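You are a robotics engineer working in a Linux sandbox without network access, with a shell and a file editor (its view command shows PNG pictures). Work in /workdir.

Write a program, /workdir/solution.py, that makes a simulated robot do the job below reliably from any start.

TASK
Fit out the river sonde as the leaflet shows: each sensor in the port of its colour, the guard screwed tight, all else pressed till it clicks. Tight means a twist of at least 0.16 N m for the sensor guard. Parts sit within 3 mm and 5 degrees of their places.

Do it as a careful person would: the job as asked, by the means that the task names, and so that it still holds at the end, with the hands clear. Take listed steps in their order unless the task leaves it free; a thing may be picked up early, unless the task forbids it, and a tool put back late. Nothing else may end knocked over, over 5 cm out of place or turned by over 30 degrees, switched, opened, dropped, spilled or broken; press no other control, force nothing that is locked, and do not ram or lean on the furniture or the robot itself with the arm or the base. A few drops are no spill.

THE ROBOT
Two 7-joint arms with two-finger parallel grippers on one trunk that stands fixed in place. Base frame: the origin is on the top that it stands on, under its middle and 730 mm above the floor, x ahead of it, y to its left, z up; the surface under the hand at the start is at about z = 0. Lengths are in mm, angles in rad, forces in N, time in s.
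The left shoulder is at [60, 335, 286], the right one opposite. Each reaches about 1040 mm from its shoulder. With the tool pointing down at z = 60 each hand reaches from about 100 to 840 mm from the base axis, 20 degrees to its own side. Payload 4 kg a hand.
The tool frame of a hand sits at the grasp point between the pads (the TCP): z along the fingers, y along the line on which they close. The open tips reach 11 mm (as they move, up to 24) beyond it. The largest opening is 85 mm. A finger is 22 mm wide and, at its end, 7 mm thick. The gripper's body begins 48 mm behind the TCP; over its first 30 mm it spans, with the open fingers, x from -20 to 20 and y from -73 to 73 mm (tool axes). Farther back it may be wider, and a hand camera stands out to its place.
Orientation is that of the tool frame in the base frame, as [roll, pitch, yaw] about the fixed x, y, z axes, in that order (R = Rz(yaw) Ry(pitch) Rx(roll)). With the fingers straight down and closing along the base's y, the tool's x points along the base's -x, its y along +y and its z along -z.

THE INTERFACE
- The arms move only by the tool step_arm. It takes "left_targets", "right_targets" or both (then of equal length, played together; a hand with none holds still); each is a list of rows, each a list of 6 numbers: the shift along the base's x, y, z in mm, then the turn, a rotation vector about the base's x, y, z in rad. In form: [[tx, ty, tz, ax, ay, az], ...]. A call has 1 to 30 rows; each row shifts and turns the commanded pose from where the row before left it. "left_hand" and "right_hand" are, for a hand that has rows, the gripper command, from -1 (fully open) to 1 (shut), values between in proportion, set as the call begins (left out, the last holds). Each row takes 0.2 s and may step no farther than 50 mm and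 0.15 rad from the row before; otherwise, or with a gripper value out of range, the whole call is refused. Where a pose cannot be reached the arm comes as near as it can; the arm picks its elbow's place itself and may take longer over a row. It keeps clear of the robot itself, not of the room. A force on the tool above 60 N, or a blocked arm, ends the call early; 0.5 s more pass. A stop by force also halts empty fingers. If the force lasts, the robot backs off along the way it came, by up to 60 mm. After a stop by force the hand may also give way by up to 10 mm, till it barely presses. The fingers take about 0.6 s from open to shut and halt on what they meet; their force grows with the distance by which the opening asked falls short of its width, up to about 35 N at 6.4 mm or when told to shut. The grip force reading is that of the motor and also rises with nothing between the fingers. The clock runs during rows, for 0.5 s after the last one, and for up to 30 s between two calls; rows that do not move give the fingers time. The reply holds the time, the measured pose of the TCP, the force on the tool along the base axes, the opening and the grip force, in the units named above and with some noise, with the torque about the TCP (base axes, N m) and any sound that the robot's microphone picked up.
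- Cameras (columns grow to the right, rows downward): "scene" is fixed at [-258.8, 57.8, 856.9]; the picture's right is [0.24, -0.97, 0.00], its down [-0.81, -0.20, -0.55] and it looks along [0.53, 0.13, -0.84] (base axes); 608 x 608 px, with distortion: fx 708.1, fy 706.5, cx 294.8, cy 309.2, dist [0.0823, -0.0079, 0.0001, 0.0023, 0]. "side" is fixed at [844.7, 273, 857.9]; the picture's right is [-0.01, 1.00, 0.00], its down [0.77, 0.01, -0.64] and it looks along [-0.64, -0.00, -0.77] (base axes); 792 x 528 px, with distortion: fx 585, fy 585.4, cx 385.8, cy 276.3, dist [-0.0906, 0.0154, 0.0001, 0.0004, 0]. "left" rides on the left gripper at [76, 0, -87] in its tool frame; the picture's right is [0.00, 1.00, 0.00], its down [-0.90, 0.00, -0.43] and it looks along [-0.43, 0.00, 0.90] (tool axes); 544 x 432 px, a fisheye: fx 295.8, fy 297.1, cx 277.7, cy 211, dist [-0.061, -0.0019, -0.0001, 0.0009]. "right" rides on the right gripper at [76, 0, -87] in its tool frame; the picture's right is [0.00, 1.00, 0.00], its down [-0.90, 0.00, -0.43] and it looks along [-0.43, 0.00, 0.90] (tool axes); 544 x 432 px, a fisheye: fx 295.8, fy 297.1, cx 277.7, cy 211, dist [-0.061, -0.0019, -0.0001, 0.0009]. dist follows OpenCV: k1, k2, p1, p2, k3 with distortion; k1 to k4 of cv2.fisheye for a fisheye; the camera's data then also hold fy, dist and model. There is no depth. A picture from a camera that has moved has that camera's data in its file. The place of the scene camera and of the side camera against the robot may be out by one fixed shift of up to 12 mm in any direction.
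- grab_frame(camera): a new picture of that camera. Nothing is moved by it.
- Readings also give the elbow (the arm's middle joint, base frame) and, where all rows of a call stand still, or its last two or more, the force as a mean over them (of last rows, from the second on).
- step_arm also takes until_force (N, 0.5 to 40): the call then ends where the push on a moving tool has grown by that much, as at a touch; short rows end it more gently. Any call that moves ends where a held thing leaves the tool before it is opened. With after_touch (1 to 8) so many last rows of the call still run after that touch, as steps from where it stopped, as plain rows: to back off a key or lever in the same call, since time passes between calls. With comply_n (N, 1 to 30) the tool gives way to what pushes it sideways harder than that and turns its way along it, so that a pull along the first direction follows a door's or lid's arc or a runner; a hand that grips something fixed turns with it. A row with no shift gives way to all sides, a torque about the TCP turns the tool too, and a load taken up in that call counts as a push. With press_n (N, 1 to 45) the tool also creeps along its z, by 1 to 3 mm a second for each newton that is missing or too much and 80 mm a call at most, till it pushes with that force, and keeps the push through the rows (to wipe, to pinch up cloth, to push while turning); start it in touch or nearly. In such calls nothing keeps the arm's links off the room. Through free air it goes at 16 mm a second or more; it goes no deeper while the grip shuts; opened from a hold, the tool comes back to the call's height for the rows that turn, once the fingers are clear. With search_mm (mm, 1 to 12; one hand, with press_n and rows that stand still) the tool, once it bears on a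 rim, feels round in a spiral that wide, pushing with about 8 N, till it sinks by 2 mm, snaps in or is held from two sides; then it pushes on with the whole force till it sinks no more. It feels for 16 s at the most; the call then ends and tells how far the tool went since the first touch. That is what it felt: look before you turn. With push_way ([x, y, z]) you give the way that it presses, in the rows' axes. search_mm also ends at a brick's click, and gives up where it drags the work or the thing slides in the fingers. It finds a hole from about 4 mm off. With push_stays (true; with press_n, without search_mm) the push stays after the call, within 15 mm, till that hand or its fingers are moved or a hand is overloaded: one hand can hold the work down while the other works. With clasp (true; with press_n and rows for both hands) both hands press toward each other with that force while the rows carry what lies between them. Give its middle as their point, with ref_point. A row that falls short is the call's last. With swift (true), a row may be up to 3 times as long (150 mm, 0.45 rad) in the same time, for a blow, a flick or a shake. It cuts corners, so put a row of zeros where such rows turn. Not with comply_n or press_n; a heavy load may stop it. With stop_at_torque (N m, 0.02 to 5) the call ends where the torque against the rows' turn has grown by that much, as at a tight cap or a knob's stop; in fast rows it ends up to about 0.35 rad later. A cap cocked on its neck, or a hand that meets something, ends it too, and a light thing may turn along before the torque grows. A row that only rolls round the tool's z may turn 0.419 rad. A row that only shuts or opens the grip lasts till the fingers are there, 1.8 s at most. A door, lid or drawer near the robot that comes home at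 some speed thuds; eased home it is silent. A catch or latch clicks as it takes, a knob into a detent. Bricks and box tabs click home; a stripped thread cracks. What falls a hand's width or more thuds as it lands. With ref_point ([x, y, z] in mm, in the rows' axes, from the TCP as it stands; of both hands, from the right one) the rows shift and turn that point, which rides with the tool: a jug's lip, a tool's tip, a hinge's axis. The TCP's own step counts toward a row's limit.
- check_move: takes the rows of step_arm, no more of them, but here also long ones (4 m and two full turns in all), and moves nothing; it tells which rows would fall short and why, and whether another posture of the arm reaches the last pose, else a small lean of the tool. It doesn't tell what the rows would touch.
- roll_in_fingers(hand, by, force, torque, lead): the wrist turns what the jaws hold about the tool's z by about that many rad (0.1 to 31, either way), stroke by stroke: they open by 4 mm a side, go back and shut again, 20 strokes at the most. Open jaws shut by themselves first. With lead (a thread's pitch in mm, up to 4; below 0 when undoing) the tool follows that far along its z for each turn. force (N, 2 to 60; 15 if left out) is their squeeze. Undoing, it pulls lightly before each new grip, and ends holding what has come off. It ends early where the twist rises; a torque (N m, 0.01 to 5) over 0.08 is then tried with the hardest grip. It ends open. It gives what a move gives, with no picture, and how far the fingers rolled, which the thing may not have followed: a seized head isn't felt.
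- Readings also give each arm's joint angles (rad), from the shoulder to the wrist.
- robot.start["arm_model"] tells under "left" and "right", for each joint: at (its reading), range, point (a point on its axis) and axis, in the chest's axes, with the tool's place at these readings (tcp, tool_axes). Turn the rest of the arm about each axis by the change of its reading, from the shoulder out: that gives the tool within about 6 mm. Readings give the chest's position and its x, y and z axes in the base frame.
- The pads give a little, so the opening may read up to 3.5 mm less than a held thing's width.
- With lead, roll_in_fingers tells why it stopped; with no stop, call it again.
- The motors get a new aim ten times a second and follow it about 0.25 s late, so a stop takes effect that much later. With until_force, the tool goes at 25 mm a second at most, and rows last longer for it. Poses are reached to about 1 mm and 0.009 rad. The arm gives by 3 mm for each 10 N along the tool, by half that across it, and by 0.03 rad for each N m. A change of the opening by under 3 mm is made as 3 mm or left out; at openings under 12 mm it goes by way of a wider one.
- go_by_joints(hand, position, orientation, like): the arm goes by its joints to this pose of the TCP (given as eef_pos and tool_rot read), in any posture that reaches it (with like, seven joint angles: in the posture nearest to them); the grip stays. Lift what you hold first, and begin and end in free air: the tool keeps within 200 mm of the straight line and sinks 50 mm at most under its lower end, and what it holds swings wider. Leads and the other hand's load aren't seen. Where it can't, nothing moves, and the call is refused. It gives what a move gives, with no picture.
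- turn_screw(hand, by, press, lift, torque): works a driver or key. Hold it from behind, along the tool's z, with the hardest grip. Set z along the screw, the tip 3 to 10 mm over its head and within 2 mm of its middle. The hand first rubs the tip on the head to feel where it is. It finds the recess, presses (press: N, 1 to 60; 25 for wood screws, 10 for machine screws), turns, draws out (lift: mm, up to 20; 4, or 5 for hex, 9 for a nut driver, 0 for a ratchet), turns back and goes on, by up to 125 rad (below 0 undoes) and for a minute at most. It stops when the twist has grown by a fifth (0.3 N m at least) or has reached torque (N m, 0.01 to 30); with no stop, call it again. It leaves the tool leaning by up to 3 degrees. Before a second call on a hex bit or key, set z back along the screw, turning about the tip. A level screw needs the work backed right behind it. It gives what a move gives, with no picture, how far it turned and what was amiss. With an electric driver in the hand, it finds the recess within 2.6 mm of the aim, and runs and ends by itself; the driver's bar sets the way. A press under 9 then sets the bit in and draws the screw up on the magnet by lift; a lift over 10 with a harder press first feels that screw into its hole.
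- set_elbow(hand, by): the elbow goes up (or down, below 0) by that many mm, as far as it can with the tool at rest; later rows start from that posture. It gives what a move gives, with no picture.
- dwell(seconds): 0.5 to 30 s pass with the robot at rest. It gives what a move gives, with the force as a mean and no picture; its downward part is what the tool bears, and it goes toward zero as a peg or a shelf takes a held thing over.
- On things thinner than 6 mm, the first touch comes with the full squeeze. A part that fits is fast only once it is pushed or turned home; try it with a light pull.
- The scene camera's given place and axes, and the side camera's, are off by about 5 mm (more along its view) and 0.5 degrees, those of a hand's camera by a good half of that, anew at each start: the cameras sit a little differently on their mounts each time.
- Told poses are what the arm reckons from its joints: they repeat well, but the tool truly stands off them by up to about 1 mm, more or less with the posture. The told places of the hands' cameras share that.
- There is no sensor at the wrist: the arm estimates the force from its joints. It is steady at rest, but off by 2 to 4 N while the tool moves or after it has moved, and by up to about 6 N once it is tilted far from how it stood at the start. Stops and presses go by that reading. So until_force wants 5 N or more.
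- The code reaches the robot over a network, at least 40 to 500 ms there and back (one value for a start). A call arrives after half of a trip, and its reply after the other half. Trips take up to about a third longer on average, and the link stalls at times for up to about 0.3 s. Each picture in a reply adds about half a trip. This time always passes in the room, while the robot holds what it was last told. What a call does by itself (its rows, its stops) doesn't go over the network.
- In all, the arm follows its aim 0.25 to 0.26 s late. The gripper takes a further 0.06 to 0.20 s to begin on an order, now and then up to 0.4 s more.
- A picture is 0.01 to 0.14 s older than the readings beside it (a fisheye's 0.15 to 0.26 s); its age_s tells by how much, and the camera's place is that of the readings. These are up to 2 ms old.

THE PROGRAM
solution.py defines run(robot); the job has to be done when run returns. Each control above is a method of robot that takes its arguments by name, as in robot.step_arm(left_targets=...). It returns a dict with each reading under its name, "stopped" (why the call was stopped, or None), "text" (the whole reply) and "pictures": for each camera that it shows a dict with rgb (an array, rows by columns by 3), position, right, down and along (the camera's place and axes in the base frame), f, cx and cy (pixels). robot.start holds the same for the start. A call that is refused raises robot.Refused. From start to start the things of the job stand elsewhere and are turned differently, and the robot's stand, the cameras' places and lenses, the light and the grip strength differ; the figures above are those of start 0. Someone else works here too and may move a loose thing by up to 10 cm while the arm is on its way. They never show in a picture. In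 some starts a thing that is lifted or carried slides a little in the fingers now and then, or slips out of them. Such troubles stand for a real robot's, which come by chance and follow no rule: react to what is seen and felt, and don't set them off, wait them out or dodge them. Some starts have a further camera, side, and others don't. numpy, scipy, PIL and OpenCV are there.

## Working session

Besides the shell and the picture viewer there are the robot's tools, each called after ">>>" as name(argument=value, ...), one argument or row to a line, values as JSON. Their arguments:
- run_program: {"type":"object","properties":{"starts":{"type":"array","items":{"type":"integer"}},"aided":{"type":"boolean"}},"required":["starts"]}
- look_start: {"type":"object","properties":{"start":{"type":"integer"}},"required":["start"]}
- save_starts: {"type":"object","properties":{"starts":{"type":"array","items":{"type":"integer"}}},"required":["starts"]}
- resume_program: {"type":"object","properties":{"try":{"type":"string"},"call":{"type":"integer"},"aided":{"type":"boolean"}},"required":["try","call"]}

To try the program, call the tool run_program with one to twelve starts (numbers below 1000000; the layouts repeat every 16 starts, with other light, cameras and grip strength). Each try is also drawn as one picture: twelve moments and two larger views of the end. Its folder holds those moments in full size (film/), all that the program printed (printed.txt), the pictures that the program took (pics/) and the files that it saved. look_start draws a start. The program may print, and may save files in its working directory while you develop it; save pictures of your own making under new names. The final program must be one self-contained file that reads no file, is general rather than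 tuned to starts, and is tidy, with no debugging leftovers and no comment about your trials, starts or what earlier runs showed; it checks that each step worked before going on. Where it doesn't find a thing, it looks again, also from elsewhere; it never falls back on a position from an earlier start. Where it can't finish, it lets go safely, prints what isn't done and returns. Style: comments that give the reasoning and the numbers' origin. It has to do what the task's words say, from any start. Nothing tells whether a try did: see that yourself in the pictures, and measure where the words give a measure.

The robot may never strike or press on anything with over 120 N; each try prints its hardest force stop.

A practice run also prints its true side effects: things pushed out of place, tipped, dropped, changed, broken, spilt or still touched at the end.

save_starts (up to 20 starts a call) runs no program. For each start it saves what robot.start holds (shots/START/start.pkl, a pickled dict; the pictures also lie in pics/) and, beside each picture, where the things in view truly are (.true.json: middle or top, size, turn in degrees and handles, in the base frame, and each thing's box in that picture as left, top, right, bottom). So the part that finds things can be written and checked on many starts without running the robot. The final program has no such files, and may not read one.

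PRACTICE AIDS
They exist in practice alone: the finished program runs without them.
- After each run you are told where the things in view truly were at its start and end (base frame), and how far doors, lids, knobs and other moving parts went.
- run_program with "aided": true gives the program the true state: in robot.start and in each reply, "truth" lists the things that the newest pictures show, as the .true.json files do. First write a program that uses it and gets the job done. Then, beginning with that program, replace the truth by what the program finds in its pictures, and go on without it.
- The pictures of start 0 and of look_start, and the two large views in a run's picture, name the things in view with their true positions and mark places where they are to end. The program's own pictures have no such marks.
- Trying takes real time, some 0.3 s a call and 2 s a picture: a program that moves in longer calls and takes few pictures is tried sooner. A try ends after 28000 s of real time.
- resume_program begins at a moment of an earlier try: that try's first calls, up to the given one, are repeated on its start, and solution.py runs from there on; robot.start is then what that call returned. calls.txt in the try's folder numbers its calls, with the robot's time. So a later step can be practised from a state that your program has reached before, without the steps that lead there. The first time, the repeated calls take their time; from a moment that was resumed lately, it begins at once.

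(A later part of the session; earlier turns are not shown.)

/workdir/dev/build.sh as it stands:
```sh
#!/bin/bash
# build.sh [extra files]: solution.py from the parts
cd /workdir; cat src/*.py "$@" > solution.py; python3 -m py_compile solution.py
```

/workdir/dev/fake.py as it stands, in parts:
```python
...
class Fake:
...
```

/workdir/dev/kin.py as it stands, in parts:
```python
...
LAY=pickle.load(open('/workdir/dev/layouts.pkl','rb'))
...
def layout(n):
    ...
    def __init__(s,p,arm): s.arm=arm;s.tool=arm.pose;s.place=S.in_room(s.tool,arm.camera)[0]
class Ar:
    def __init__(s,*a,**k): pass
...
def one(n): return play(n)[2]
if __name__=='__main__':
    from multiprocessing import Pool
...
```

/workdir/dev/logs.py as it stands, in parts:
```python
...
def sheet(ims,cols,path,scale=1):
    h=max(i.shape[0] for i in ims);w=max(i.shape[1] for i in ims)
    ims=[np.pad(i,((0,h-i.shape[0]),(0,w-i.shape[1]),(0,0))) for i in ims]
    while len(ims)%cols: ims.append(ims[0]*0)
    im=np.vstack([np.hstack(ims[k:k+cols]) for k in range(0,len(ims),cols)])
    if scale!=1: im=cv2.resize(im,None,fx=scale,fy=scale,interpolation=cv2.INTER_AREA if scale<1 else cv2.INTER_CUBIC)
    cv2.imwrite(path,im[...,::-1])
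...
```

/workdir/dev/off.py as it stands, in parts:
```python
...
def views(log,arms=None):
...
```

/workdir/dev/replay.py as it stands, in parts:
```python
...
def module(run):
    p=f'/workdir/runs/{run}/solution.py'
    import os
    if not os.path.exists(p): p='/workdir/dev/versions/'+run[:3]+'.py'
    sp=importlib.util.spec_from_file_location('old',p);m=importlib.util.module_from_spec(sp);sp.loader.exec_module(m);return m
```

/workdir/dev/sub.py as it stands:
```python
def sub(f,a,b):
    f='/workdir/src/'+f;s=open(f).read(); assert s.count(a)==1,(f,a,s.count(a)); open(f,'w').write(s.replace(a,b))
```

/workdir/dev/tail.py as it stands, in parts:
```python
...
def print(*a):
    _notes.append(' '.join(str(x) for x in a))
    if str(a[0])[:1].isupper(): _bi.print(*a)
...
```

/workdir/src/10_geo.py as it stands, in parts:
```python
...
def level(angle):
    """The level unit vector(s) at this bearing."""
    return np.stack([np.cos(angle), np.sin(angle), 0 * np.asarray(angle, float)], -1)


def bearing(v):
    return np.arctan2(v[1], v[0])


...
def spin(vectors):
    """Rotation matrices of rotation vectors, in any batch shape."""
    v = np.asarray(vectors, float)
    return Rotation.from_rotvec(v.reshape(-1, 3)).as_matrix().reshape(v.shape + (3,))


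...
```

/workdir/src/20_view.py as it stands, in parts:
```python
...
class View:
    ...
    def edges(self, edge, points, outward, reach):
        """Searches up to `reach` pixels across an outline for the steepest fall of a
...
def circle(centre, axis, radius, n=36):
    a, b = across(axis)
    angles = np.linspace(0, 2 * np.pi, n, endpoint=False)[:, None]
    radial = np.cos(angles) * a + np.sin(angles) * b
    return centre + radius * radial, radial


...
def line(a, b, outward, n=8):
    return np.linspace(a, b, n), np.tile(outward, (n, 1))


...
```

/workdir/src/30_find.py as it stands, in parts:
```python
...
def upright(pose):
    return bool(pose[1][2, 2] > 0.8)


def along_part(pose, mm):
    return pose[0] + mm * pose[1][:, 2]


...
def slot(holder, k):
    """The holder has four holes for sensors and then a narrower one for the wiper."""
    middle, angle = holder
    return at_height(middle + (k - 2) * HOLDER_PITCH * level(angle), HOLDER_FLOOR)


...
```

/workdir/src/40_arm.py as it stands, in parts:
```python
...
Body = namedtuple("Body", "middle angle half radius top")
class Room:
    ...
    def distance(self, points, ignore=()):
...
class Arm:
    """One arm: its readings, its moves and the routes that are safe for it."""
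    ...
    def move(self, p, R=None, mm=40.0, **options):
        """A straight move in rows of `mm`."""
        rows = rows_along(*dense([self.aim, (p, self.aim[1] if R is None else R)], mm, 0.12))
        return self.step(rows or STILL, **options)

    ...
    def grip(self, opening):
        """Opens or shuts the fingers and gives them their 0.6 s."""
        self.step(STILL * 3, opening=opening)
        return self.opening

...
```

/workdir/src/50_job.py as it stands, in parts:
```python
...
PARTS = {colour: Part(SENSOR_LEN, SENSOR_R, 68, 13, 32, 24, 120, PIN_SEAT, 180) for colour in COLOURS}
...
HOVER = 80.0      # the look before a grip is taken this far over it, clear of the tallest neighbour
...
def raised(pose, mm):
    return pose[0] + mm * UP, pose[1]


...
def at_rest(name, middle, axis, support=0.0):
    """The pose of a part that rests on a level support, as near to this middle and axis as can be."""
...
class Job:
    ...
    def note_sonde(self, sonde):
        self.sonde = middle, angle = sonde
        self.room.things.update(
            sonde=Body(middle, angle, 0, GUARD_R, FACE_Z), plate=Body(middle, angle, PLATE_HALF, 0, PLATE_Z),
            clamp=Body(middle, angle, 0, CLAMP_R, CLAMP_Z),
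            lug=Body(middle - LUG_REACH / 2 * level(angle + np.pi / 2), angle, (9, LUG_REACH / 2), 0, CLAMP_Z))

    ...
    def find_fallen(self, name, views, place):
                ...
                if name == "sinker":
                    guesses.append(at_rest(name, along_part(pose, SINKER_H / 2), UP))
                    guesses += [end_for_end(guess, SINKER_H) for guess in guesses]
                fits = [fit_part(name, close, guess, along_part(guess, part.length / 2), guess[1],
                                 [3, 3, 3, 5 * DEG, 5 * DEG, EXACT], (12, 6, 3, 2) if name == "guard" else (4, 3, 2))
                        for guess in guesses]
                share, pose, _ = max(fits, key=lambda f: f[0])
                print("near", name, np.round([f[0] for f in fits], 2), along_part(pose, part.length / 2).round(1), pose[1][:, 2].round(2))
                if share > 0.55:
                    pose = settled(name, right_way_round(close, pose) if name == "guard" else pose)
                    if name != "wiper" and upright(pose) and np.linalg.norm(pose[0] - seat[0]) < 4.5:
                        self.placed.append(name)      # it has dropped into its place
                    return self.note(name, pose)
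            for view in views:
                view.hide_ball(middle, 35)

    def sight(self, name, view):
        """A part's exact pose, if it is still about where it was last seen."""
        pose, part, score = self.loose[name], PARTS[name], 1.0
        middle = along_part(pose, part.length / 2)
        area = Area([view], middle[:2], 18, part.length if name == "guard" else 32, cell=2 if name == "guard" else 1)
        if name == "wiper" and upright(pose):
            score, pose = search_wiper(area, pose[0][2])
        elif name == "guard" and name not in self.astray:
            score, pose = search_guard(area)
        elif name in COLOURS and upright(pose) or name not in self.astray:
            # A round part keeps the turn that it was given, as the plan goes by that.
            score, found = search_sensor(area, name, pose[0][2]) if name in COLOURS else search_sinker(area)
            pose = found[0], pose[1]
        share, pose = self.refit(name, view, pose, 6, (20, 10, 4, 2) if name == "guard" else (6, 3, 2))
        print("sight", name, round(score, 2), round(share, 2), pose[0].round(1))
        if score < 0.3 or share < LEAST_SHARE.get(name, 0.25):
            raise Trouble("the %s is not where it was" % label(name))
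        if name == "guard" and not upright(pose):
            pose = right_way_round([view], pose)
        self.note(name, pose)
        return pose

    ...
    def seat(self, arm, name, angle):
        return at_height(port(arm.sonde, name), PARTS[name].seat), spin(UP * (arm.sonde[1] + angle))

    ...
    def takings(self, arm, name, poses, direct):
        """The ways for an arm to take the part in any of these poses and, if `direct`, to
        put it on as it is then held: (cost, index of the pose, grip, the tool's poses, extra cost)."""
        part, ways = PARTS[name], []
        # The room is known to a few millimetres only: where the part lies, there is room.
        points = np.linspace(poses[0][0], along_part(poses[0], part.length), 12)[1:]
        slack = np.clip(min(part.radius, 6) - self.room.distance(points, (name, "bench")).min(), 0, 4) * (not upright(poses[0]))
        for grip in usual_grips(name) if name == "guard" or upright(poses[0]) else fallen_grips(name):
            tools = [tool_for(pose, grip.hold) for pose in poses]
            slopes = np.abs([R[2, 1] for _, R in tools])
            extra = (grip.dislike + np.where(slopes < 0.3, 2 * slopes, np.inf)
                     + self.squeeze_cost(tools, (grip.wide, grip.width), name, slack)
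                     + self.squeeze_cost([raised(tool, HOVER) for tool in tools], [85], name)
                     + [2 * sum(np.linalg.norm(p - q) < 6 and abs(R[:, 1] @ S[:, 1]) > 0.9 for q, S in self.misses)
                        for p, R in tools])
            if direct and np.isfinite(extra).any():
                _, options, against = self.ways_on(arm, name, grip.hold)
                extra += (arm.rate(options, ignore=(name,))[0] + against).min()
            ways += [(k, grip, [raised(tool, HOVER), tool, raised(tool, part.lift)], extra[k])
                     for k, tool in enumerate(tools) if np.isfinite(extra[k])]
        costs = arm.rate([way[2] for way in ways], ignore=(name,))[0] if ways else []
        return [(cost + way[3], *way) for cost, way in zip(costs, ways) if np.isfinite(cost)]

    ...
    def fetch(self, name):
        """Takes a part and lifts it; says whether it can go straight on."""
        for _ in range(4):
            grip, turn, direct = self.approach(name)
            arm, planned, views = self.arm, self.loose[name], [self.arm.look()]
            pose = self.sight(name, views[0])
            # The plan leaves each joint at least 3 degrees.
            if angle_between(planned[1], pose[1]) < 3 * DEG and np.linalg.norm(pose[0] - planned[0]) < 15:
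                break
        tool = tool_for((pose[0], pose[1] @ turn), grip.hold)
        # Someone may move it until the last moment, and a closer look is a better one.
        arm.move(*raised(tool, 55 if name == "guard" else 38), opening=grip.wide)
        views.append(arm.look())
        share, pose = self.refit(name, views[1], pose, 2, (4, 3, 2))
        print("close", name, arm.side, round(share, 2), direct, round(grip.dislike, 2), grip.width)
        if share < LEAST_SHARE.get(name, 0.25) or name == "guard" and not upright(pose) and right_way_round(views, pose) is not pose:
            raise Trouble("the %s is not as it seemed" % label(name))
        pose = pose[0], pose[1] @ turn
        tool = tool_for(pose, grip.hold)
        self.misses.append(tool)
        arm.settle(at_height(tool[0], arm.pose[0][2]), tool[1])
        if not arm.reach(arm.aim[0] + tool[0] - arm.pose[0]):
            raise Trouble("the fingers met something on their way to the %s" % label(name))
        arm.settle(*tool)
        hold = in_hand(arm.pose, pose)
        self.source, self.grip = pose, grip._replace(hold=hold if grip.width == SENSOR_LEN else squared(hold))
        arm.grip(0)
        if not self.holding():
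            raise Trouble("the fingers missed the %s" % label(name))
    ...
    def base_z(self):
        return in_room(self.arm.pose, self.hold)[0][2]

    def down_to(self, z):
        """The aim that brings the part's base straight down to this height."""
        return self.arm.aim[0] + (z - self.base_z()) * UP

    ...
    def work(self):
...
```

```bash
        k = arm.go_to_best([[raised(tool, lift), tool] + then(tool) for tool in tools], against)
        arm.settle(*raised(tools[k], lift))
        arm.reach(arm.aim[0] + tools[k][0] - arm.pose[0])
        self.note(name, poses[k])
        return poses[k]

    def let_go(self, opening):
        self.arm.grip(opening)
        self.hold, self.arm.load = None, OPEN_FINGERS

    def leave(self, opening):
        self.let_go(opening)
        self.arm.move(*backed(self.arm.aim, 70))

    def bare_spots(self):
        """Places near the sonde where the bench was seen to be plain for 45 mm all round
        and nothing tall is near, and what speaks against each."""
        area = Area(self.views, self.sonde[0][:2], 300, 48, cell=3)
        plain = area.layer(lambda rgb: 1 - np.linalg.norm(grain(rgb), axis=-1), 0.0)
        plain = cv2.erode(cv2.GaussianBlur(plain, (0, 0), 1), cv2.getStructuringElement(cv2.MORPH_ELLIPSE, (31, 31)))
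        spots, plain = area.points[16::16, 16::16].reshape(-1, 3), plain[16::16, 16::16].ravel()
        gap = self.room.distance(spots, ("bench",))
        cost = (4 * np.clip(0.7 - plain, 0, None) + np.clip(110 - gap, 0, None) / 30
                + np.linalg.norm(spots - self.sonde[0], axis=1) / 300 + 5 * (spots[:, 0] < 150))
        best = np.argsort(cost)[:10]
        print("spots", spots[best, :2].round().tolist(), plain[best].round(2), cost[best].round(1))
        return spots[best], cost[best]

    def set_aside(self, name):
        """Moves the held part to a bare spot, and leaves it so that it can then be taken and put on."""
        spots, costs = self.bare_spots()
        angles = np.arange(0, 360, 30) * DEG
        against = np.repeat(costs, len(angles))
        if name == "sinker" and not upright(self.source):
            return self.turn_over(spots, angles, against)
        poses = [at_rest(name, spot, level(angle) + UP) for spot in spots for angle in angles]
        if name == "sinker":
            poses = [(base, axes @ spin(UP * angle)) for (base, axes), angle in zip(poses, itertools.cycle(angles))]
        onward = np.full(len(poses), 10.0)
        for arm in self.arms:
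            for cost, k, *_ in self.takings(arm, name, poses, direct=True):
                onward[k] = min(onward[k], cost)
        self.set_down(name, poses, against + onward)
        self.leave(self.grip.wide)

    def turn_over(self, spots, angles, against):
        """Tumbles the sinker upright by way of its rim. Before each quarter turn the
        fingers open just enough to swing back round it, so it can't roll away."""
        def swing(tool):
            return tumbling(tool[0] + TUMBLE_AT * tool[1][:, 2], bearing(tool[1][:, 1]) - np.pi / 2, SINKER_H / 2,
                            TUMBLE_LEANS[[2, 0, 3, 6]])

        poses = [end_for_end((spot, spin(UP * angle)), SINKER_H) for spot in spots for angle in angles]
        arm, middle = self.arm, self.set_down("sinker", poses, against, swing)[0]
        heading = bearing(arm.pose[1][:, 1]) - np.pi / 2
        lean = np.arcsin(arm.pose[1][:, 2] @ level(heading))
        del self.loose["sinker"]
        for start, end in ((SINKER_H / 2, SINKER_R), (SINKER_R, SINKER_H / 2)):
            self.let_go(2 * SINKER_R + 8)
            arm.glide(tumbling(middle, heading, start + 0.5, np.linspace(lean, TUMBLE_LEANS[0], 7)))
            arm.settle(*tumbling(middle, heading, start + 0.5, TUMBLE_LEANS[:1])[0])
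            arm.grip(0)
            self.check_hold("sinker")
            # Its edge swings round at 32 mm from its middle.
            arm.glide(tumbling(middle, heading, 40, TUMBLE_LEANS))
            lean = TUMBLE_LEANS[-1]
            arm.reach(arm.aim[0] + tumbling(middle, heading, end + 0.5, [lean])[0][0] - arm.pose[0])
        self.note("sinker", at_rest("sinker", middle, UP))
        self.leave(85)

    # ---- Putting it on ----------------------------------------------------

    def base_z(self):
        return in_room(self.arm.pose, self.hold)[0][2]

    def down_to(self, z):
        """The aim that brings the part's base straight down to this height."""
        return self.arm.aim[0] + (z - self.base_z()) * UP

    def tap(self, name, angle, offset):
        """Lowers the part gently onto its place, `offset` aside, and says whether it went in."""
        arm, part = self.arm, PARTS[name]
        base, axes = self.seat(arm, name, angle)
        side = arm.pose[1][:, 1]
        base = base + offset[0] * np.cross(side, UP) + offset[1] * side
        # A part that misses is stopped on the rim, this far over its seat.
        rim = SPIGOT_H if name == "sinker" else FACE_Z - part.seat
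        arm.settle(*tool_for((at_height(base, part.above), axes), self.hold))
        if arm.reach(self.down_to(part.seat + rim + 7)):
            arm.settle(*tool_for((at_height(base, part.seat + rim + 7), axes), self.hold))
            arm.creep(self.down_to(part.seat - 12), 5.5, 1)
        print("touch", name, round(self.base_z() - part.seat, 1), offset, arm.clicked)
        self.check_hold(name)
        return arm.clicked or self.base_z() < part.seat + 0.55 * rim

    def put_on(self, name):
        arm, part = self.arm, PARTS[name]
        angles, options, against = self.ways_on(arm, name, self.hold)
        angle = angles[arm.go_to_best(options, np.minimum(against, 5))]
        for k, offset in enumerate(TAPS):
            self.measure_hold(name, knocked=k > 0)
            if self.tap(name, angle, offset):
                break
            arm.move(self.down_to(part.above), mm=15)
        else:
            raise Trouble("the %s does not go in" % label(name))
        # The click locks the wiper's turn. Taken from the side, it is only stood in
        # its port, to be taken afresh from above, where its brush can be seen.
        if name != "wiper" or from_above(self.hold):
            self.placed.append(name)
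            # The weakest grip passes on about 25 N; a stiffer catch is pressed from above.
            if name != "guard" and not arm.clicked:
                arm.creep(self.down_to(part.seat - 8), 20, 1)
                print("push", name, round(self.base_z() - part.seat, 1), arm.clicked)
        self.note(name, self.seat(arm, name, angle))
        self.leave(part.release)

    def press(self, name):
        """Presses a part that stands in its place with the shut fingertips."""
        top = PARTS[name].seat + PARTS[name].length + FINGERTIPS
        arm = self.over(name, top + 8, 0)
        arm.creep(arm.aim[0] - 30 * UP, 36, 1)
        proud = arm.pose[0][2] - top
        print("press", name, round(proud, 1), arm.clicked)
        arm.move(*raised(arm.aim, 60))
        # No catch takes over 30 N, so one that is silent now and lets the part sit flush had clicked before.
        if not arm.clicked and abs(proud) > 0.9:
            raise Trouble("the %s does not click" % label(name))

    def over(self, name, z, opening):
        """Brings a hand straight down over a part on the sonde, to this height."""
        for arm in (self.arm, self.arm.other):
            tools = [(at_height(port(arm.sonde, name), z), tool_axes(heading * DEG)) for heading in range(0, 360, 15)]
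            options = [[raised(tool, 70), tool] for tool in tools]
            cost, postures = arm.rate(options, ignore=(name,))
            if np.isfinite(cost.min()):
                break
        self.use(arm)
        # The wrist may have to roll both ways, so its last joint should be near its middle.
        tool = tools[arm.go_to_best(options, np.abs(postures[:, 6]) / 2, opening=opening, ignore=(name,))]
        if not arm.reach(arm.aim[0] + tool[0] - arm.pose[0]):
            raise Trouble("the fingers met the %s too soon" % label(name))
        arm.settle(*tool)
        return arm

    def guard_height(self):
        """Where the guard's foot is on the sonde, from its outline."""
        pose = at_height(self.arm.sonde[0], (GUARD_REST_Z + GUARD_HOME_Z) / 2), np.eye(3)
        share, pose, _ = fit_part("guard", [self.arm.look()], pose, pose[0], np.eye(3),
                                  [0.3, 0.3, 6, EXACT, EXACT, EXACT], (8, 4, 2))
        print("guard", round(share, 2), pose[0].round(1))
        return pose[0][2] if share > 0.25 else np.inf

    def screw(self):
        """Takes the guard by its top band from above and screws it down."""
        arm = self.over("guard", GUARD_REST_Z + GUARD_LEN - 1, 85)
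        # One call rolls some two and a half turns, and the thread has three.
        for _ in range(3):
            reply = arm.call("roll_in_fingers", hand=arm.side, by=31, torque=0.25, lead=THREAD_PITCH)
            arm.aim = arm.pose
            print("roll", reply["stopped"])
            if reply["stopped"]:
                break
        else:
            raise Trouble("the guard turns without coming tight")
        # A last twist, well over the 0.16 N m asked, makes sure. The open hand first gets room for it.
        if arm.chain.high[6] - arm.chain.signs[6] * arm.q[6] < 0.6:
            arm.step([[0, 0, 0, 0, 0, 0.1]] * 6, opening=85)
        arm.grip(0)
        reply = arm.step([[0, 0, 0, 0, 0, -0.02]] * 25, stop_at_torque=0.5)
        print("tight", reply["stopped"], reply[arm.side + "_ft_torque"])
        arm.grip(85)
        arm.move(*raised(arm.aim, 75))
        if not reply["stopped"] or self.guard_height() > GUARD_HOME_Z + 3:
            raise Trouble("the guard does not come tight on the sonde's shoulder")

    # ---- The whole ----------------------------------------------------------

    def back_off(self, name):
        """After a trouble: straight up into free air, and whatever is still held goes back."""
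        arm = self.arm
        self.loose.pop(name, None)
        if self.hold is not None and not self.holding():
            base = in_room(arm.pose, self.hold)[0]
            self.hold, arm.load, self.last_seen[name] = None, OPEN_FINGERS, at_height(base, 0)
            # Over a hole the wiper may well have dropped straight in, and it shows little from afar there.
            for hole in (self.source, self.seat(arm, name, 0.0)):
                if name == "wiper" and upright(hole) and np.linalg.norm((base - hole[0])[:2]) < 10:
                    self.note(name, hole)
        if self.hold is None:
            arm.grip(max(arm.opening, PARTS[name].release))
        arm.move(at_height(arm.pose[0], max(arm.pose[0][2], 290)), mm=15)
        if self.hold is not None:
            self.set_down(name, [self.source])
            self.leave(self.grip.wide)

    def attempt(self, name):
        troubled = False
        for _ in range(12):
            try:
                if troubled:
                    self.back_off(name)
                troubled = False
                if name not in self.placed and name not in self.loose:
                    self.seek(name)
                if name not in self.placed:
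                    direct = self.fetch(name)
                    self.arm.clicked = self.arm.other.clicked = False
                    (self.put_on if direct else self.set_aside)(name)
                if name in self.placed:
                    if name == "guard":
                        self.screw()
                    elif not self.arm.clicked:
                        self.press(name)
                    self.arm.clicked = self.arm.other.clicked = False
                    return self.done.append(name)
            except Trouble as trouble:
                print("Trouble:", trouble)
                troubled = True
        raise Trouble("the %s could not be fitted" % label(name))

    def work(self):
        views = self.first_look()
        for arm in self.arms[::-1]:
            views += self.measure_sonde(arm)
        self.take_stock(views)
        for name in PARTS:
            self.attempt(name)
        self.arm.move(*raised(self.arm.aim, 60))


def run(robot):
    job = Job(robot)
    try:
        job.work()
        print("The sonde is fitted out.")
    except Trouble as trouble:
        print("Not done:", trouble)
E
python3 - <<'E'
from sub import sub
sub('50_job.py','''EXACT = 1e-3 ''','''# The share of a part's outline that has to lie on edges. A fit that has
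# missed finds about 0.2, or 0.45 for the sinker, whose edges may be faint.
LEAST_SHARE = {"sinker": 0.55}
EXACT = 1e-3 ''')
E
grep -hE " (sight|close) " ../runs/017_*/notes.txt | awk '{k=$2" "$3; s=$5; if(!(k in m)||s<m[k])m[k]=s; a[k]=a[k]" "s} END{for(k in m)print k,m[k],"|",a[k]}' | sort; cat fake.py
```

```text
close blue 0.77 |  0.9 0.92 0.77 0.9 0.92 0.92 0.9 0.9 0.92 0.87 0.87
close green 0.72 |  0.92 0.87 0.9 0.85 0.95 0.92 0.97 0.72 0.82 0.9 0.92
close guard 0.63 |  1.0 0.98 0.95 1.0 0.97 0.63 1.0 0.76 1.0 1.0 1.0
close red 0.87 |  0.9 0.95 0.87 0.92 0.95 0.92 0.92 0.95 0.9 0.87 0.97 0.92
close sinker 0.4 |  0.97 0.92 0.94 1.0 0.89 0.79 0.4 0.95 0.95 0.9 0.71 0.98 0.94 0.78 0.6 0.43 0.4 0.9 0.89
close wiper 0.74 |  0.85 0.92 0.9 0.87 0.95 0.74 0.92 0.9 0.97 0.9 0.97
close yellow 0.82 |  0.82 0.97 0.97 1.0 1.0 1.0 0.95 0.97 0.95 0.97 0.95 0.95
sight blue 0.72 |  0.9 0.87 0.72 0.85 0.92 0.87 0.85 0.9 0.9 0.85 0.87
sight green 0.74 |  0.9 0.87 0.85 0.87 0.95 0.87 0.9 0.74 0.87 0.87 0.87
sight guard 0.13 |  1.0 0.98 0.92 0.98 0.18 1.0 0.98 0.97 0.6 0.52 0.37 1.0 1.0 0.27 0.9 0.26 0.89 0.92 1.0 0.13 1.0 1.0
sight red 0.77 |  0.97 0.9 0.77 0.87 0.92 0.92 0.92 0.87 0.85 0.92 0.95 0.9
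sight sinker 0.38 |  0.94 0.79 0.94 0.98 0.89 0.75 0.95 0.95 0.97 0.95 0.81 0.95 0.98 0.89 0.62 0.41 0.38 0.9 0.94
sight wiper 0.82 |  0.82 0.85 0.95 0.97 0.97 0.87 0.85 0.85 0.92 0.85 0.85 0.87 0.82 0.92
sight yellow 0.87 |  0.87 0.95 0.95 0.95 0.95 1.0 0.95 0.97 0.9 1.0 0.95 0.97
"""A kinematic stand-in for the robot, to try routes without the simulator."""
import pickle,numpy as np
from scipy.spatial.transform import Rotation as Rot
class Fake:
    class Refused(Exception): pass
    def __init__(s,S,n):
        s.S=S; s.start=pickle.load(open(f'/workdir/shots/{n}/start.pkl','rb')); s.r={k:v for k,v in s.start.items() if k!='pictures'}
        s.ch={a:S.Chain(s.start,a) for a in('left','right')}; s.q={a:np.array(s.start[a+'_joint angles']) for a in s.ch}; s.trace=[]; s.jumps=0
    def rep(s,a,dt):
        p,R,_,_=s.ch[a].forward(s.q[a]); s.r['t']+=dt
        s.r.update({a+'_eef_pos':list(p),a+'_tool_rot':list(Rot.from_matrix(R).as_euler('xyz')),a+'_joint angles':list(s.q[a]),'text':'','stopped':None}); return dict(s.r)
    def step_arm(s,**k):
        a='left' if 'left_targets' in k else 'right'; p,R,_,_=s.ch[a].forward(s.q[a])
        for row in k[a+'_targets']:
            assert np.linalg.norm(row[:3])<=50 and np.linalg.norm(row[3:])<=.15
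            p=p+row[:3];R=s.S.spin(row[3:])@R
            for _ in range(3): s.q[a],off=s.ch[a].toward(s.q[a],p,R)
            s.trace.append((a,s.q[a]))
        r=s.rep(a,.2*len(k[a+'_targets'])+.7);r[a+'_ft_torque']=[0,0,1]
        if 'stop_at_torque' in k: r['stopped']='x'
        return r
    def go_by_joints(s,hand,position,orientation,like):
        for q in np.linspace(s.q[hand],like,20): s.trace.append((hand,q))
        s.q[hand]=np.array(like); s.jumps+=1; return s.rep(hand,8)
    def check_move(s,**k): return {'text':'every row is in reach'}
    def grab_frame(s,camera): return {'pictures':{camera:None}}
    def roll_in_fingers(s,hand,**k): r=s.rep(hand,50); r['stopped']='x'; return r
```

```bash
cd /workdir/dev && python3 - <<'E'
from sub import sub
from e2 import between
sub('50_job.py','''# The share of a part's outline that has to lie on edges. A fit that has
# missed finds about 0.2, or 0.45 for the sinker, whose edges may be faint.
LEAST_SHARE = {"sinker": 0.55}
''','''LEAST_SHARE = 0.5  # of an outline that has to lie on edges: a true fit has over 0.7, a false one up to 0.45
''')
sub('50_job.py','share < LEAST_SHARE.get(name, 0.25):','share < LEAST_SHARE:')
sub('50_job.py','share < LEAST_SHARE.get(name, 0.25) or','share < LEAST_SHARE or')
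sub('50_job.py','if share > 0.55:','if share > LEAST_SHARE:')
sub('50_job.py','''        self.misses.append(tool)
''','')
sub('50_job.py','''            pose = self.sight(name, views[0])
''','''            self.misses.append(raised(arm.pose, -HOVER))      # until the grip has worked
            pose = self.sight(name, views[0])
''')
sub('50_job.py','np.linalg.norm(p - q) < 6 and','np.linalg.norm(p - q) < 10 and')
sub('50_job.py','''< 15:
                break
''','''< 15:
                break
            self.misses.pop()
''')
s=open('kin.py').read()
a=s.index('class Ar:');b=s.index("if __name__")
s=s[:a]+'''import os
FALL=os.environ.get('FALL','')
_Area=S.Area
class Ar(_Area):
    def layer(s,f,z): return np.ones(s.points.shape[:2],np.float32)
def fallen(job,name,g):
    m=job.sonde[0];P=S.PARTS[name]
    while True:
        c=m+g.normal(0,110,3)+[-20,0,0];an=g.uniform(0,6.3)
        if name=='sinker': pose=S.at_rest(name,c,-S.UP)
        else: pose=S.at_rest(name,c,S.level(an))
        if name!='sinker' and g.random()<.35:
            b=job.room.things[g.choice(['holder','plate'])];k=int(g.integers(2)) if b.top<20 else 1;sg=g.choice([-1,1])
            off=np.zeros(3);off[k]=sg*(b.half[k]+P.radius+g.uniform(0,6));off[1-k]=g.uniform(-1,1)*b.half[1-k]
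            pose=S.at_rest(name,b.middle+S.spin(S.UP*b.angle)@off,S.level(b.angle+(k==0)*np.pi/2+g.choice([0,np.pi])))
        pts=np.linspace(pose[0],S.along_part(pose,P.length),20)
        if name in('guard',): pts=pts[4:-4]
        cols=min(np.linalg.norm(pts[:,:2]-[60,s],axis=1).min() for s in(335,-335))
        if job.room.distance(pts,(name,'bench')).min()>=P.radius-.01 and cols>60+P.radius and pts[:,0].min()>20: return pose
def play(n,verbose=False):
    L=layout(n%16 if FALL else n);F=Fake(S,n%16);msgs=[];g=np.random.default_rng(n)
    S.print=lambda *a:(print(*a) if verbose else 0,msgs.append(' '.join(map(str,a))) if str(a[0])[0].isupper() else None)
    S.View=V;S.Area=Ar;S.Job.masked=lambda s,v:v
    S.search_sonde=lambda a:(1,L['sonde']);S.search_leaflet=lambda a,b:(1,L['leaflet']);S.search_holder=lambda a,b:(1,L['holder'])
    S.sort_sensors=lambda a,h:['green','red','blue','yellow']
    S.search_guard=lambda a:(1,L['guard']);S.search_sinker=lambda a:(1,L['sinker']);S.right_way_round=lambda v,p:p
    def cal(arm,v,s): arm.sonde=L['sonde'];return 1
    S.calibrate=cal
    if not hasattr(S.Arm,'_cr'): S.Arm._cr=S.Arm.creep;S.Job._att=S.Job.attempt;S.Job._note=S.Job.note;S.Job._fetch=S.Job.fetch
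    true={}
    def note(s,name,pose): true[name]=pose;s._note(name,pose)
    S.Job.note=note
    S.Job.find_fallen=lambda s,name,*a:s.note(name,true[name])
    def sight(s,name,*a):
        p=s.loose[name]
        if name=='wiper' and S.upright(p) and name in s.astray and not hasattr(s,'spun'): s.spun=1;s.note(name,(p[0],S.spin(S.UP*g.uniform(0,6.3))))
        return s.loose[name]
    S.Job.sight=sight
    S.fit_part=lambda name,views,pose,*a,**k:(1,pose,np.zeros(6))
    S.brush_turn=lambda *a:0
    S.Job.holding=lambda s:True
    def cr(s,p,force=8,mm=5):
        if job.hold is not None and force!=8:
            z=job.base_z()+p[2]-s.aim[0][2];seat=S.PARTS[job.cur].seat
            s.move(job.down_to(max(z,seat)));s.clicked=force>15 and job.cur!='sinker';return z<seat
        s.clicked|=force>30;return s._cr(p,force,mm)
    S.Arm.creep=cr
    def fetch(s,name):
        d=s._fetch(name);arms.append(s.arm.side[0]+('' if d else 'E' if s.grip.width==80 else 'A'));return d
    S.Job.fetch=fetch
    def att(s,name,*a):
        s.cur=name;arms.append(' '+name[:2]+':')
        if FALL and (FALL=='all' or name in FALL):
            s.astray.add(name);p=fallen(s,name,g);s.note(name,p)
            try: s._att(name)
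            except S.Trouble:
                arms.append('FAIL'+str((S.along_part(p,S.PARTS[name].length/2)[:2].round().tolist(),round(S.bearing(p[1][:,2])/S.DEG))));del msgs[-11:]
                s.hold=None;s.arm.load=S.OPEN_FINGERS;s.placed.append(name);s.note(name,s.seat(s.arm,name,0))
        else: s._att(name)
    S.Job.attempt=att;arms=[]
    S.Job.guard_height=lambda s,*a:68
    job=S.Job(F);t=time.time()
    try: job.work();ok='ok'
    except S.Trouble as e: ok='FAIL '+str(e)
    return job,F,f"{n} {ok} {''.join(arms)} t={F.r['t']:.0f} jumps={F.jumps} cpu={time.time()-t:.0f} {[m[9:] for m in msgs] or ''}"
def one(n): return play(n)[2]
'''+s[b:]
open('kin.py','w').write(s)
E
./build.sh; export OMP_NUM_THREADS=1; time python3 kin.py 0:16
```

```text
0 ok  ye:r re:l bl:l gr:l wi:r gu:l si:r t=416 jumps=2 cpu=21 
1 ok  ye:r re:r bl:r gr:r wi:r gu:l si:l t=362 jumps=2 cpu=19 
2 ok  ye:r re:r bl:r gr:r wi:r gu:l si:l t=376 jumps=2 cpu=17 
3 ok  ye:r re:r bl:l gr:l wi:l gu:l si:l t=378 jumps=2 cpu=17 
4 ok  ye:r re:r bl:r gr:r wi:r gu:l si:l t=367 jumps=2 cpu=13 
5 ok  ye:r re:r bl:r gr:r wi:r gu:r si:l t=397 jumps=3 cpu=14 
6 ok  ye:r re:l bl:l gr:l wi:l gu:l si:r t=400 jumps=3 cpu=13 
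7 ok  ye:l re:l bl:l gr:l wi:l gu:l si:l t=373 jumps=2 cpu=14 
8 ok  ye:r re:r bl:r gr:r wi:r gu:l si:r t=384 jumps=3 cpu=16 
9 ok  ye:r re:r bl:r gr:r wi:r gu:r si:l t=368 jumps=3 cpu=13 
10 ok  ye:r re:r bl:r gr:l wi:r gu:r si:l t=412 jumps=2 cpu=15 
11 ok  ye:r re:r bl:r gr:r wi:r gu:l si:l t=364 jumps=2 cpu=14 
12 ok  ye:r re:r bl:r gr:r wi:r gu:l si:l t=390 jumps=4 cpu=15 
13 ok  ye:r re:r bl:r gr:r wi:r gu:r si:r t=355 jumps=2 cpu=16 
14 ok  ye:r re:r bl:r gr:r wi:r gu:l si:l t=395 jumps=2 cpu=12 
15 ok  ye:r re:r bl:r gr:r wi:r gu:r si:l t=358 jumps=2 cpu=12 
real	2m2.541s
user	3m58.531s
sys	0m1.501s
```

```bash
cd /workdir/dev && export OMP_NUM_THREADS=1; time FALL=all python3 kin.py 0:24
```

```text
< truncated: earlier output is in /tmp/bash_jobs.1000/671726d37f93/stdout >
ke the red sensor', 'neither arm can take the green sensor', 'neither arm can take the wiper', 'the right arm finds no way there']
7 ok  ye:FAIL([448.0, 267.0], -70) re:r bl:FAIL([264.0, 76.0], -90) gr:l wi:FAIL([395.0, 238.0], 110) gu:FAIL([339.0, 320.0], 110) si:lAl t=1129 jumps=2 cpu=45 ['neither arm can take the yellow sensor', 'neither arm can take the blue sensor', 'neither arm can take the wiper', 'neither arm can take the guard']
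8 ok  ye:l re:FAIL([339.0, 265.0], 13) bl:FAIL([240.0, 65.0], 140) gr:FAIL([239.0, 145.0], -130) wi:FAIL([374.0, 210.0], 13) gu:l si:lAl t=1181 jumps=2 cpu=49 ['neither arm can take the red sensor', 'neither arm can take the blue sensor', 'neither arm can take the green sensor', 'neither arm can take the wiper']
9 ok  ye:FAIL([115.0, 8.0], -79) re:rEr bl:lAl gr:lAl wi:FAIL([170.0, 125.0], 112) gu:FAIL([185.0, 149.0], -68) si:lAl t=979 jumps=4 cpu=47 ['neither arm can take the yellow sensor', 'neither arm can take the wiper', 'neither arm can take the guard']
10 ok  ye:FAIL([265.0, 221.0], 154) re:r bl:FAIL([143.0, 6.0], -10) gr:rAl wi:FAIL([262.0, 342.0], 57) gu:FAIL([354.0, 164.0], -90) si:rArArArArArArArArArArArAFAIL([135.0, 115.0], -180) t=1378 jumps=3 cpu=65 ['neither arm can take the yellow sensor', 'neither arm can take the blue sensor', 'neither arm can take the wiper', 'neither arm can take the guard', 'the right arm finds no way there']
11 ok  ye:FAIL([260.0, 326.0], 120) re:l bl:r gr:FAIL([214.0, 76.0], -90) wi:rr gu:l si:lAl t=946 jumps=2 cpu=29 ['neither arm can take the yellow sensor', 'neither arm can take the green sensor']
12 ok  ye:FAIL([163.0, -23.0], -90) re:FAIL([242.0, 50.0], 180) bl:FAIL([263.0, -89.0], 180) gr:rArArArArArArArArArArArAFAIL([319.0, 109.0], 29) wi:FAIL([172.0, 163.0], 115) gu:l si:rArArArArArArArArArArArAFAIL([34.0, 110.0], -180) t=1597 jumps=2 cpu=100 ['neither arm can take the wiper', 'the right arm finds no way there']
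13 ok  ye:FAIL([359.0, 144.0], 180) re:l bl:FAIL([324.0, 148.0], 180) gr:rEl wi:FAIL([257.0, 179.0], 70) gu:l si:rArArArArArArArArArArArAFAIL([330.0, 251.0], -180) t=1207 jumps=3 cpu=54 ['neither arm can take the yellow sensor', 'neither arm can take the blue sensor', 'neither arm can take the wiper', 'the right arm finds no way there']
14 ok  ye:r re:FAIL([162.0, -31.0], -90) bl:FAIL([132.0, 113.0], 105) gr:lAl wi:rArr gu:FAIL([217.0, 147.0], -75) si:lAl t=962 jumps=3 cpu=42 ['neither arm can take the red sensor', 'neither arm can take the blue sensor', 'neither arm can take the guard']
15 ok  ye:r re:rAr bl:rAr gr:rEl wi:FAIL([328.0, -6.0], 90) gu:l si:lAl t=756 jumps=6 cpu=30 ['neither arm can take the wiper']
16 ok  ye:r re:rAl bl:FAIL([359.0, 200.0], 39) gr:lEr wi:lr gu:FAIL([350.0, 304.0], -141) si:rArArArArArArArArArArArAFAIL([227.0, 337.0], -180) t=1117 jumps=5 cpu=48 ['neither arm can take the blue sensor', 'neither arm can take the guard', 'the right arm finds no way there']
17 ok  ye:FAIL([290.0, 155.0], -68) re:FAIL([267.0, -36.0], 0) bl:FAIL([211.0, 11.0], -90) gr:FAIL([276.0, -39.0], 180) wi:rr gu:l si:lAl t=1183 jumps=2 cpu=42 ['neither arm can take the yellow sensor', 'neither arm can take the red sensor', 'neither arm can take the blue sensor', 'neither arm can take the green sensor']
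18 ok  ye:rEr re:rAr bl:FAIL([252.0, 272.0], 111) gr:rAr wi:ll gu:FAIL([161.0, 288.0], -69) si:rArArArArArArArArArArArAFAIL([199.0, 142.0], -180) t=1215 jumps=23 cpu=57 ['neither arm can take the blue sensor', 'neither arm can take the guard', 'the right arm finds no way there']
19 ok  ye:FAIL([345.0, 119.0], 116) re:r bl:FAIL([357.0, 85.0], 116) gr:rErArArArArArArArArArArAFAIL([300.0, 200.0], -64) wi:rArrrrrrrrrrrFAIL([304.0, -54.0], -117) gu:FAIL([290.0, 28.0], -64) si:rArArArArArArArArArArArAFAIL([212.0, -10.0], -180) t=1524 jumps=3 cpu=102 ['neither arm can take the guard', 'the right arm finds no way there']
20 ok  ye:l re:rEr bl:lEl gr:l wi:lAlr gu:FAIL([400.0, 101.0], -90) si:lAl t=762 jumps=4 cpu=24 ['neither arm can take the guard']
Still running in the background as job /tmp/bash_jobs.1000/671726d37f93 (pid 6521).
```

```bash
cd /workdir/dev && export OMP_NUM_THREADS=1; kill -- -$(cat /tmp/bash_jobs.1000/671726d37f93/pid) 2>/dev/null; cat > k3.py <<'E'
"""Planning alone for one fallen part; draws the cases that fail."""
import kin,sys,numpy as np,cv2
from kin import S,LAY,Fake,fallen
from logs import sheet
def setup(n,name):
    L=LAY[n%16];F=Fake(S,n%16);job=S.Job(F);S.print=lambda *a:0
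    job.room.leaflet,job.room.bench=L['leaflet'],(L['sonde'][0],S.level(L['sonde'][1]));job.note_sonde(L['sonde'])
    for a in job.arms: a.sonde=L['sonde']
    job.holder=L['holder'];job.room.things['holder']=S.Body(*L['holder'],S.HOLDER_HALF,0,37)
    order=list(S.PARTS)
    for k,p in enumerate(['green','red','blue','yellow','wiper']): job.note(p,(S.slot(L['holder'],k),np.eye(3)))
    job.note('guard',L['guard']);job.note('sinker',L['sinker'])
    for p in order[:order.index(name)]: job.placed.append(p);job.note(p,job.seat(job.arm,p,0))
    job.astray.add(name);return job,F
def plan(job,name):
    pose=job.loose[name];turns=S.spin(np.arange(0,360,15)[:,None]*S.DEG*S.UP)
    for d in(True,False):
        w=sum((job.takings(a,name,[(pose[0],pose[1]@t) for t in turns],d) for a in job.arms),[])
        if w: return 'D' if d else 'E' if min(w,key=lambda x:x[0])[2].width==80 else 'A'
    return '-'
def picture(job,name):
    x,y=np.meshgrid(np.arange(600,-100,-2.5),np.arange(450,-300,-2.5),indexing='ij');im=np.full(x.shape+(3,),255,np.uint8)
    for z,c in((6,200),(30,150),(80,90)): im[job.room.distance(np.stack([x,y,0*x+z],-1),(name,'bench'))<0]=c
    px=lambda p:(int((450-p[1])/2.5),int((600-p[0])/2.5));p=job.loose[name];P=S.PARTS[name]
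    cv2.line(im,px(p[0]),px(S.along_part(p,P.length)),(255,0,0),max(2,int(P.radius*.8)));cv2.circle(im,px(p[0]),2,(0,0,255),-1)
    for s in(335,-335): cv2.circle(im,px((60,s)),20,(0,0,0),-1)
    return im
def one(a):
    n,name=a;job,F=setup(n,name);job.note(name,fallen(job,name,np.random.default_rng(n)));r=plan(job,name)
    return r,picture(job,name) if r=='-' else None
if __name__=='__main__':
    from multiprocessing import Pool
    ims=[]
    for name in sys.argv[2:]:
        with Pool(2) as p: R=p.map(one,[(n,name) for n in range(int(sys.argv[1]))])
        s=''.join(r for r,_ in R);print(name,s,{c:s.count(c) for c in 'DAE-'});ims+=[i for _,i in R if i is not None][:12]
    sheet(ims[:24],6,'o.png')
E
time python3 k3.py 48 yellow green; python3 k3.py 48 sinker >/dev/null 2>&1; python3 k3.py 48 yellow green >/dev/null
```

```text
yellow D-D-D-D-D-D---DDD-E-DD-DDDED-DA--DADD--DEDDD-D-- {'D': 24, 'A': 2, 'E': 3, '-': 19}
green D-AED-D-D--E--AEDEEEDA-DAAEA-EA-EEAAD--EEDDE-D-- {'D': 11, 'A': 9, 'E': 13, '-': 15}
real	0m43.524s
user	1m20.915s
sys	0m1.217s
```

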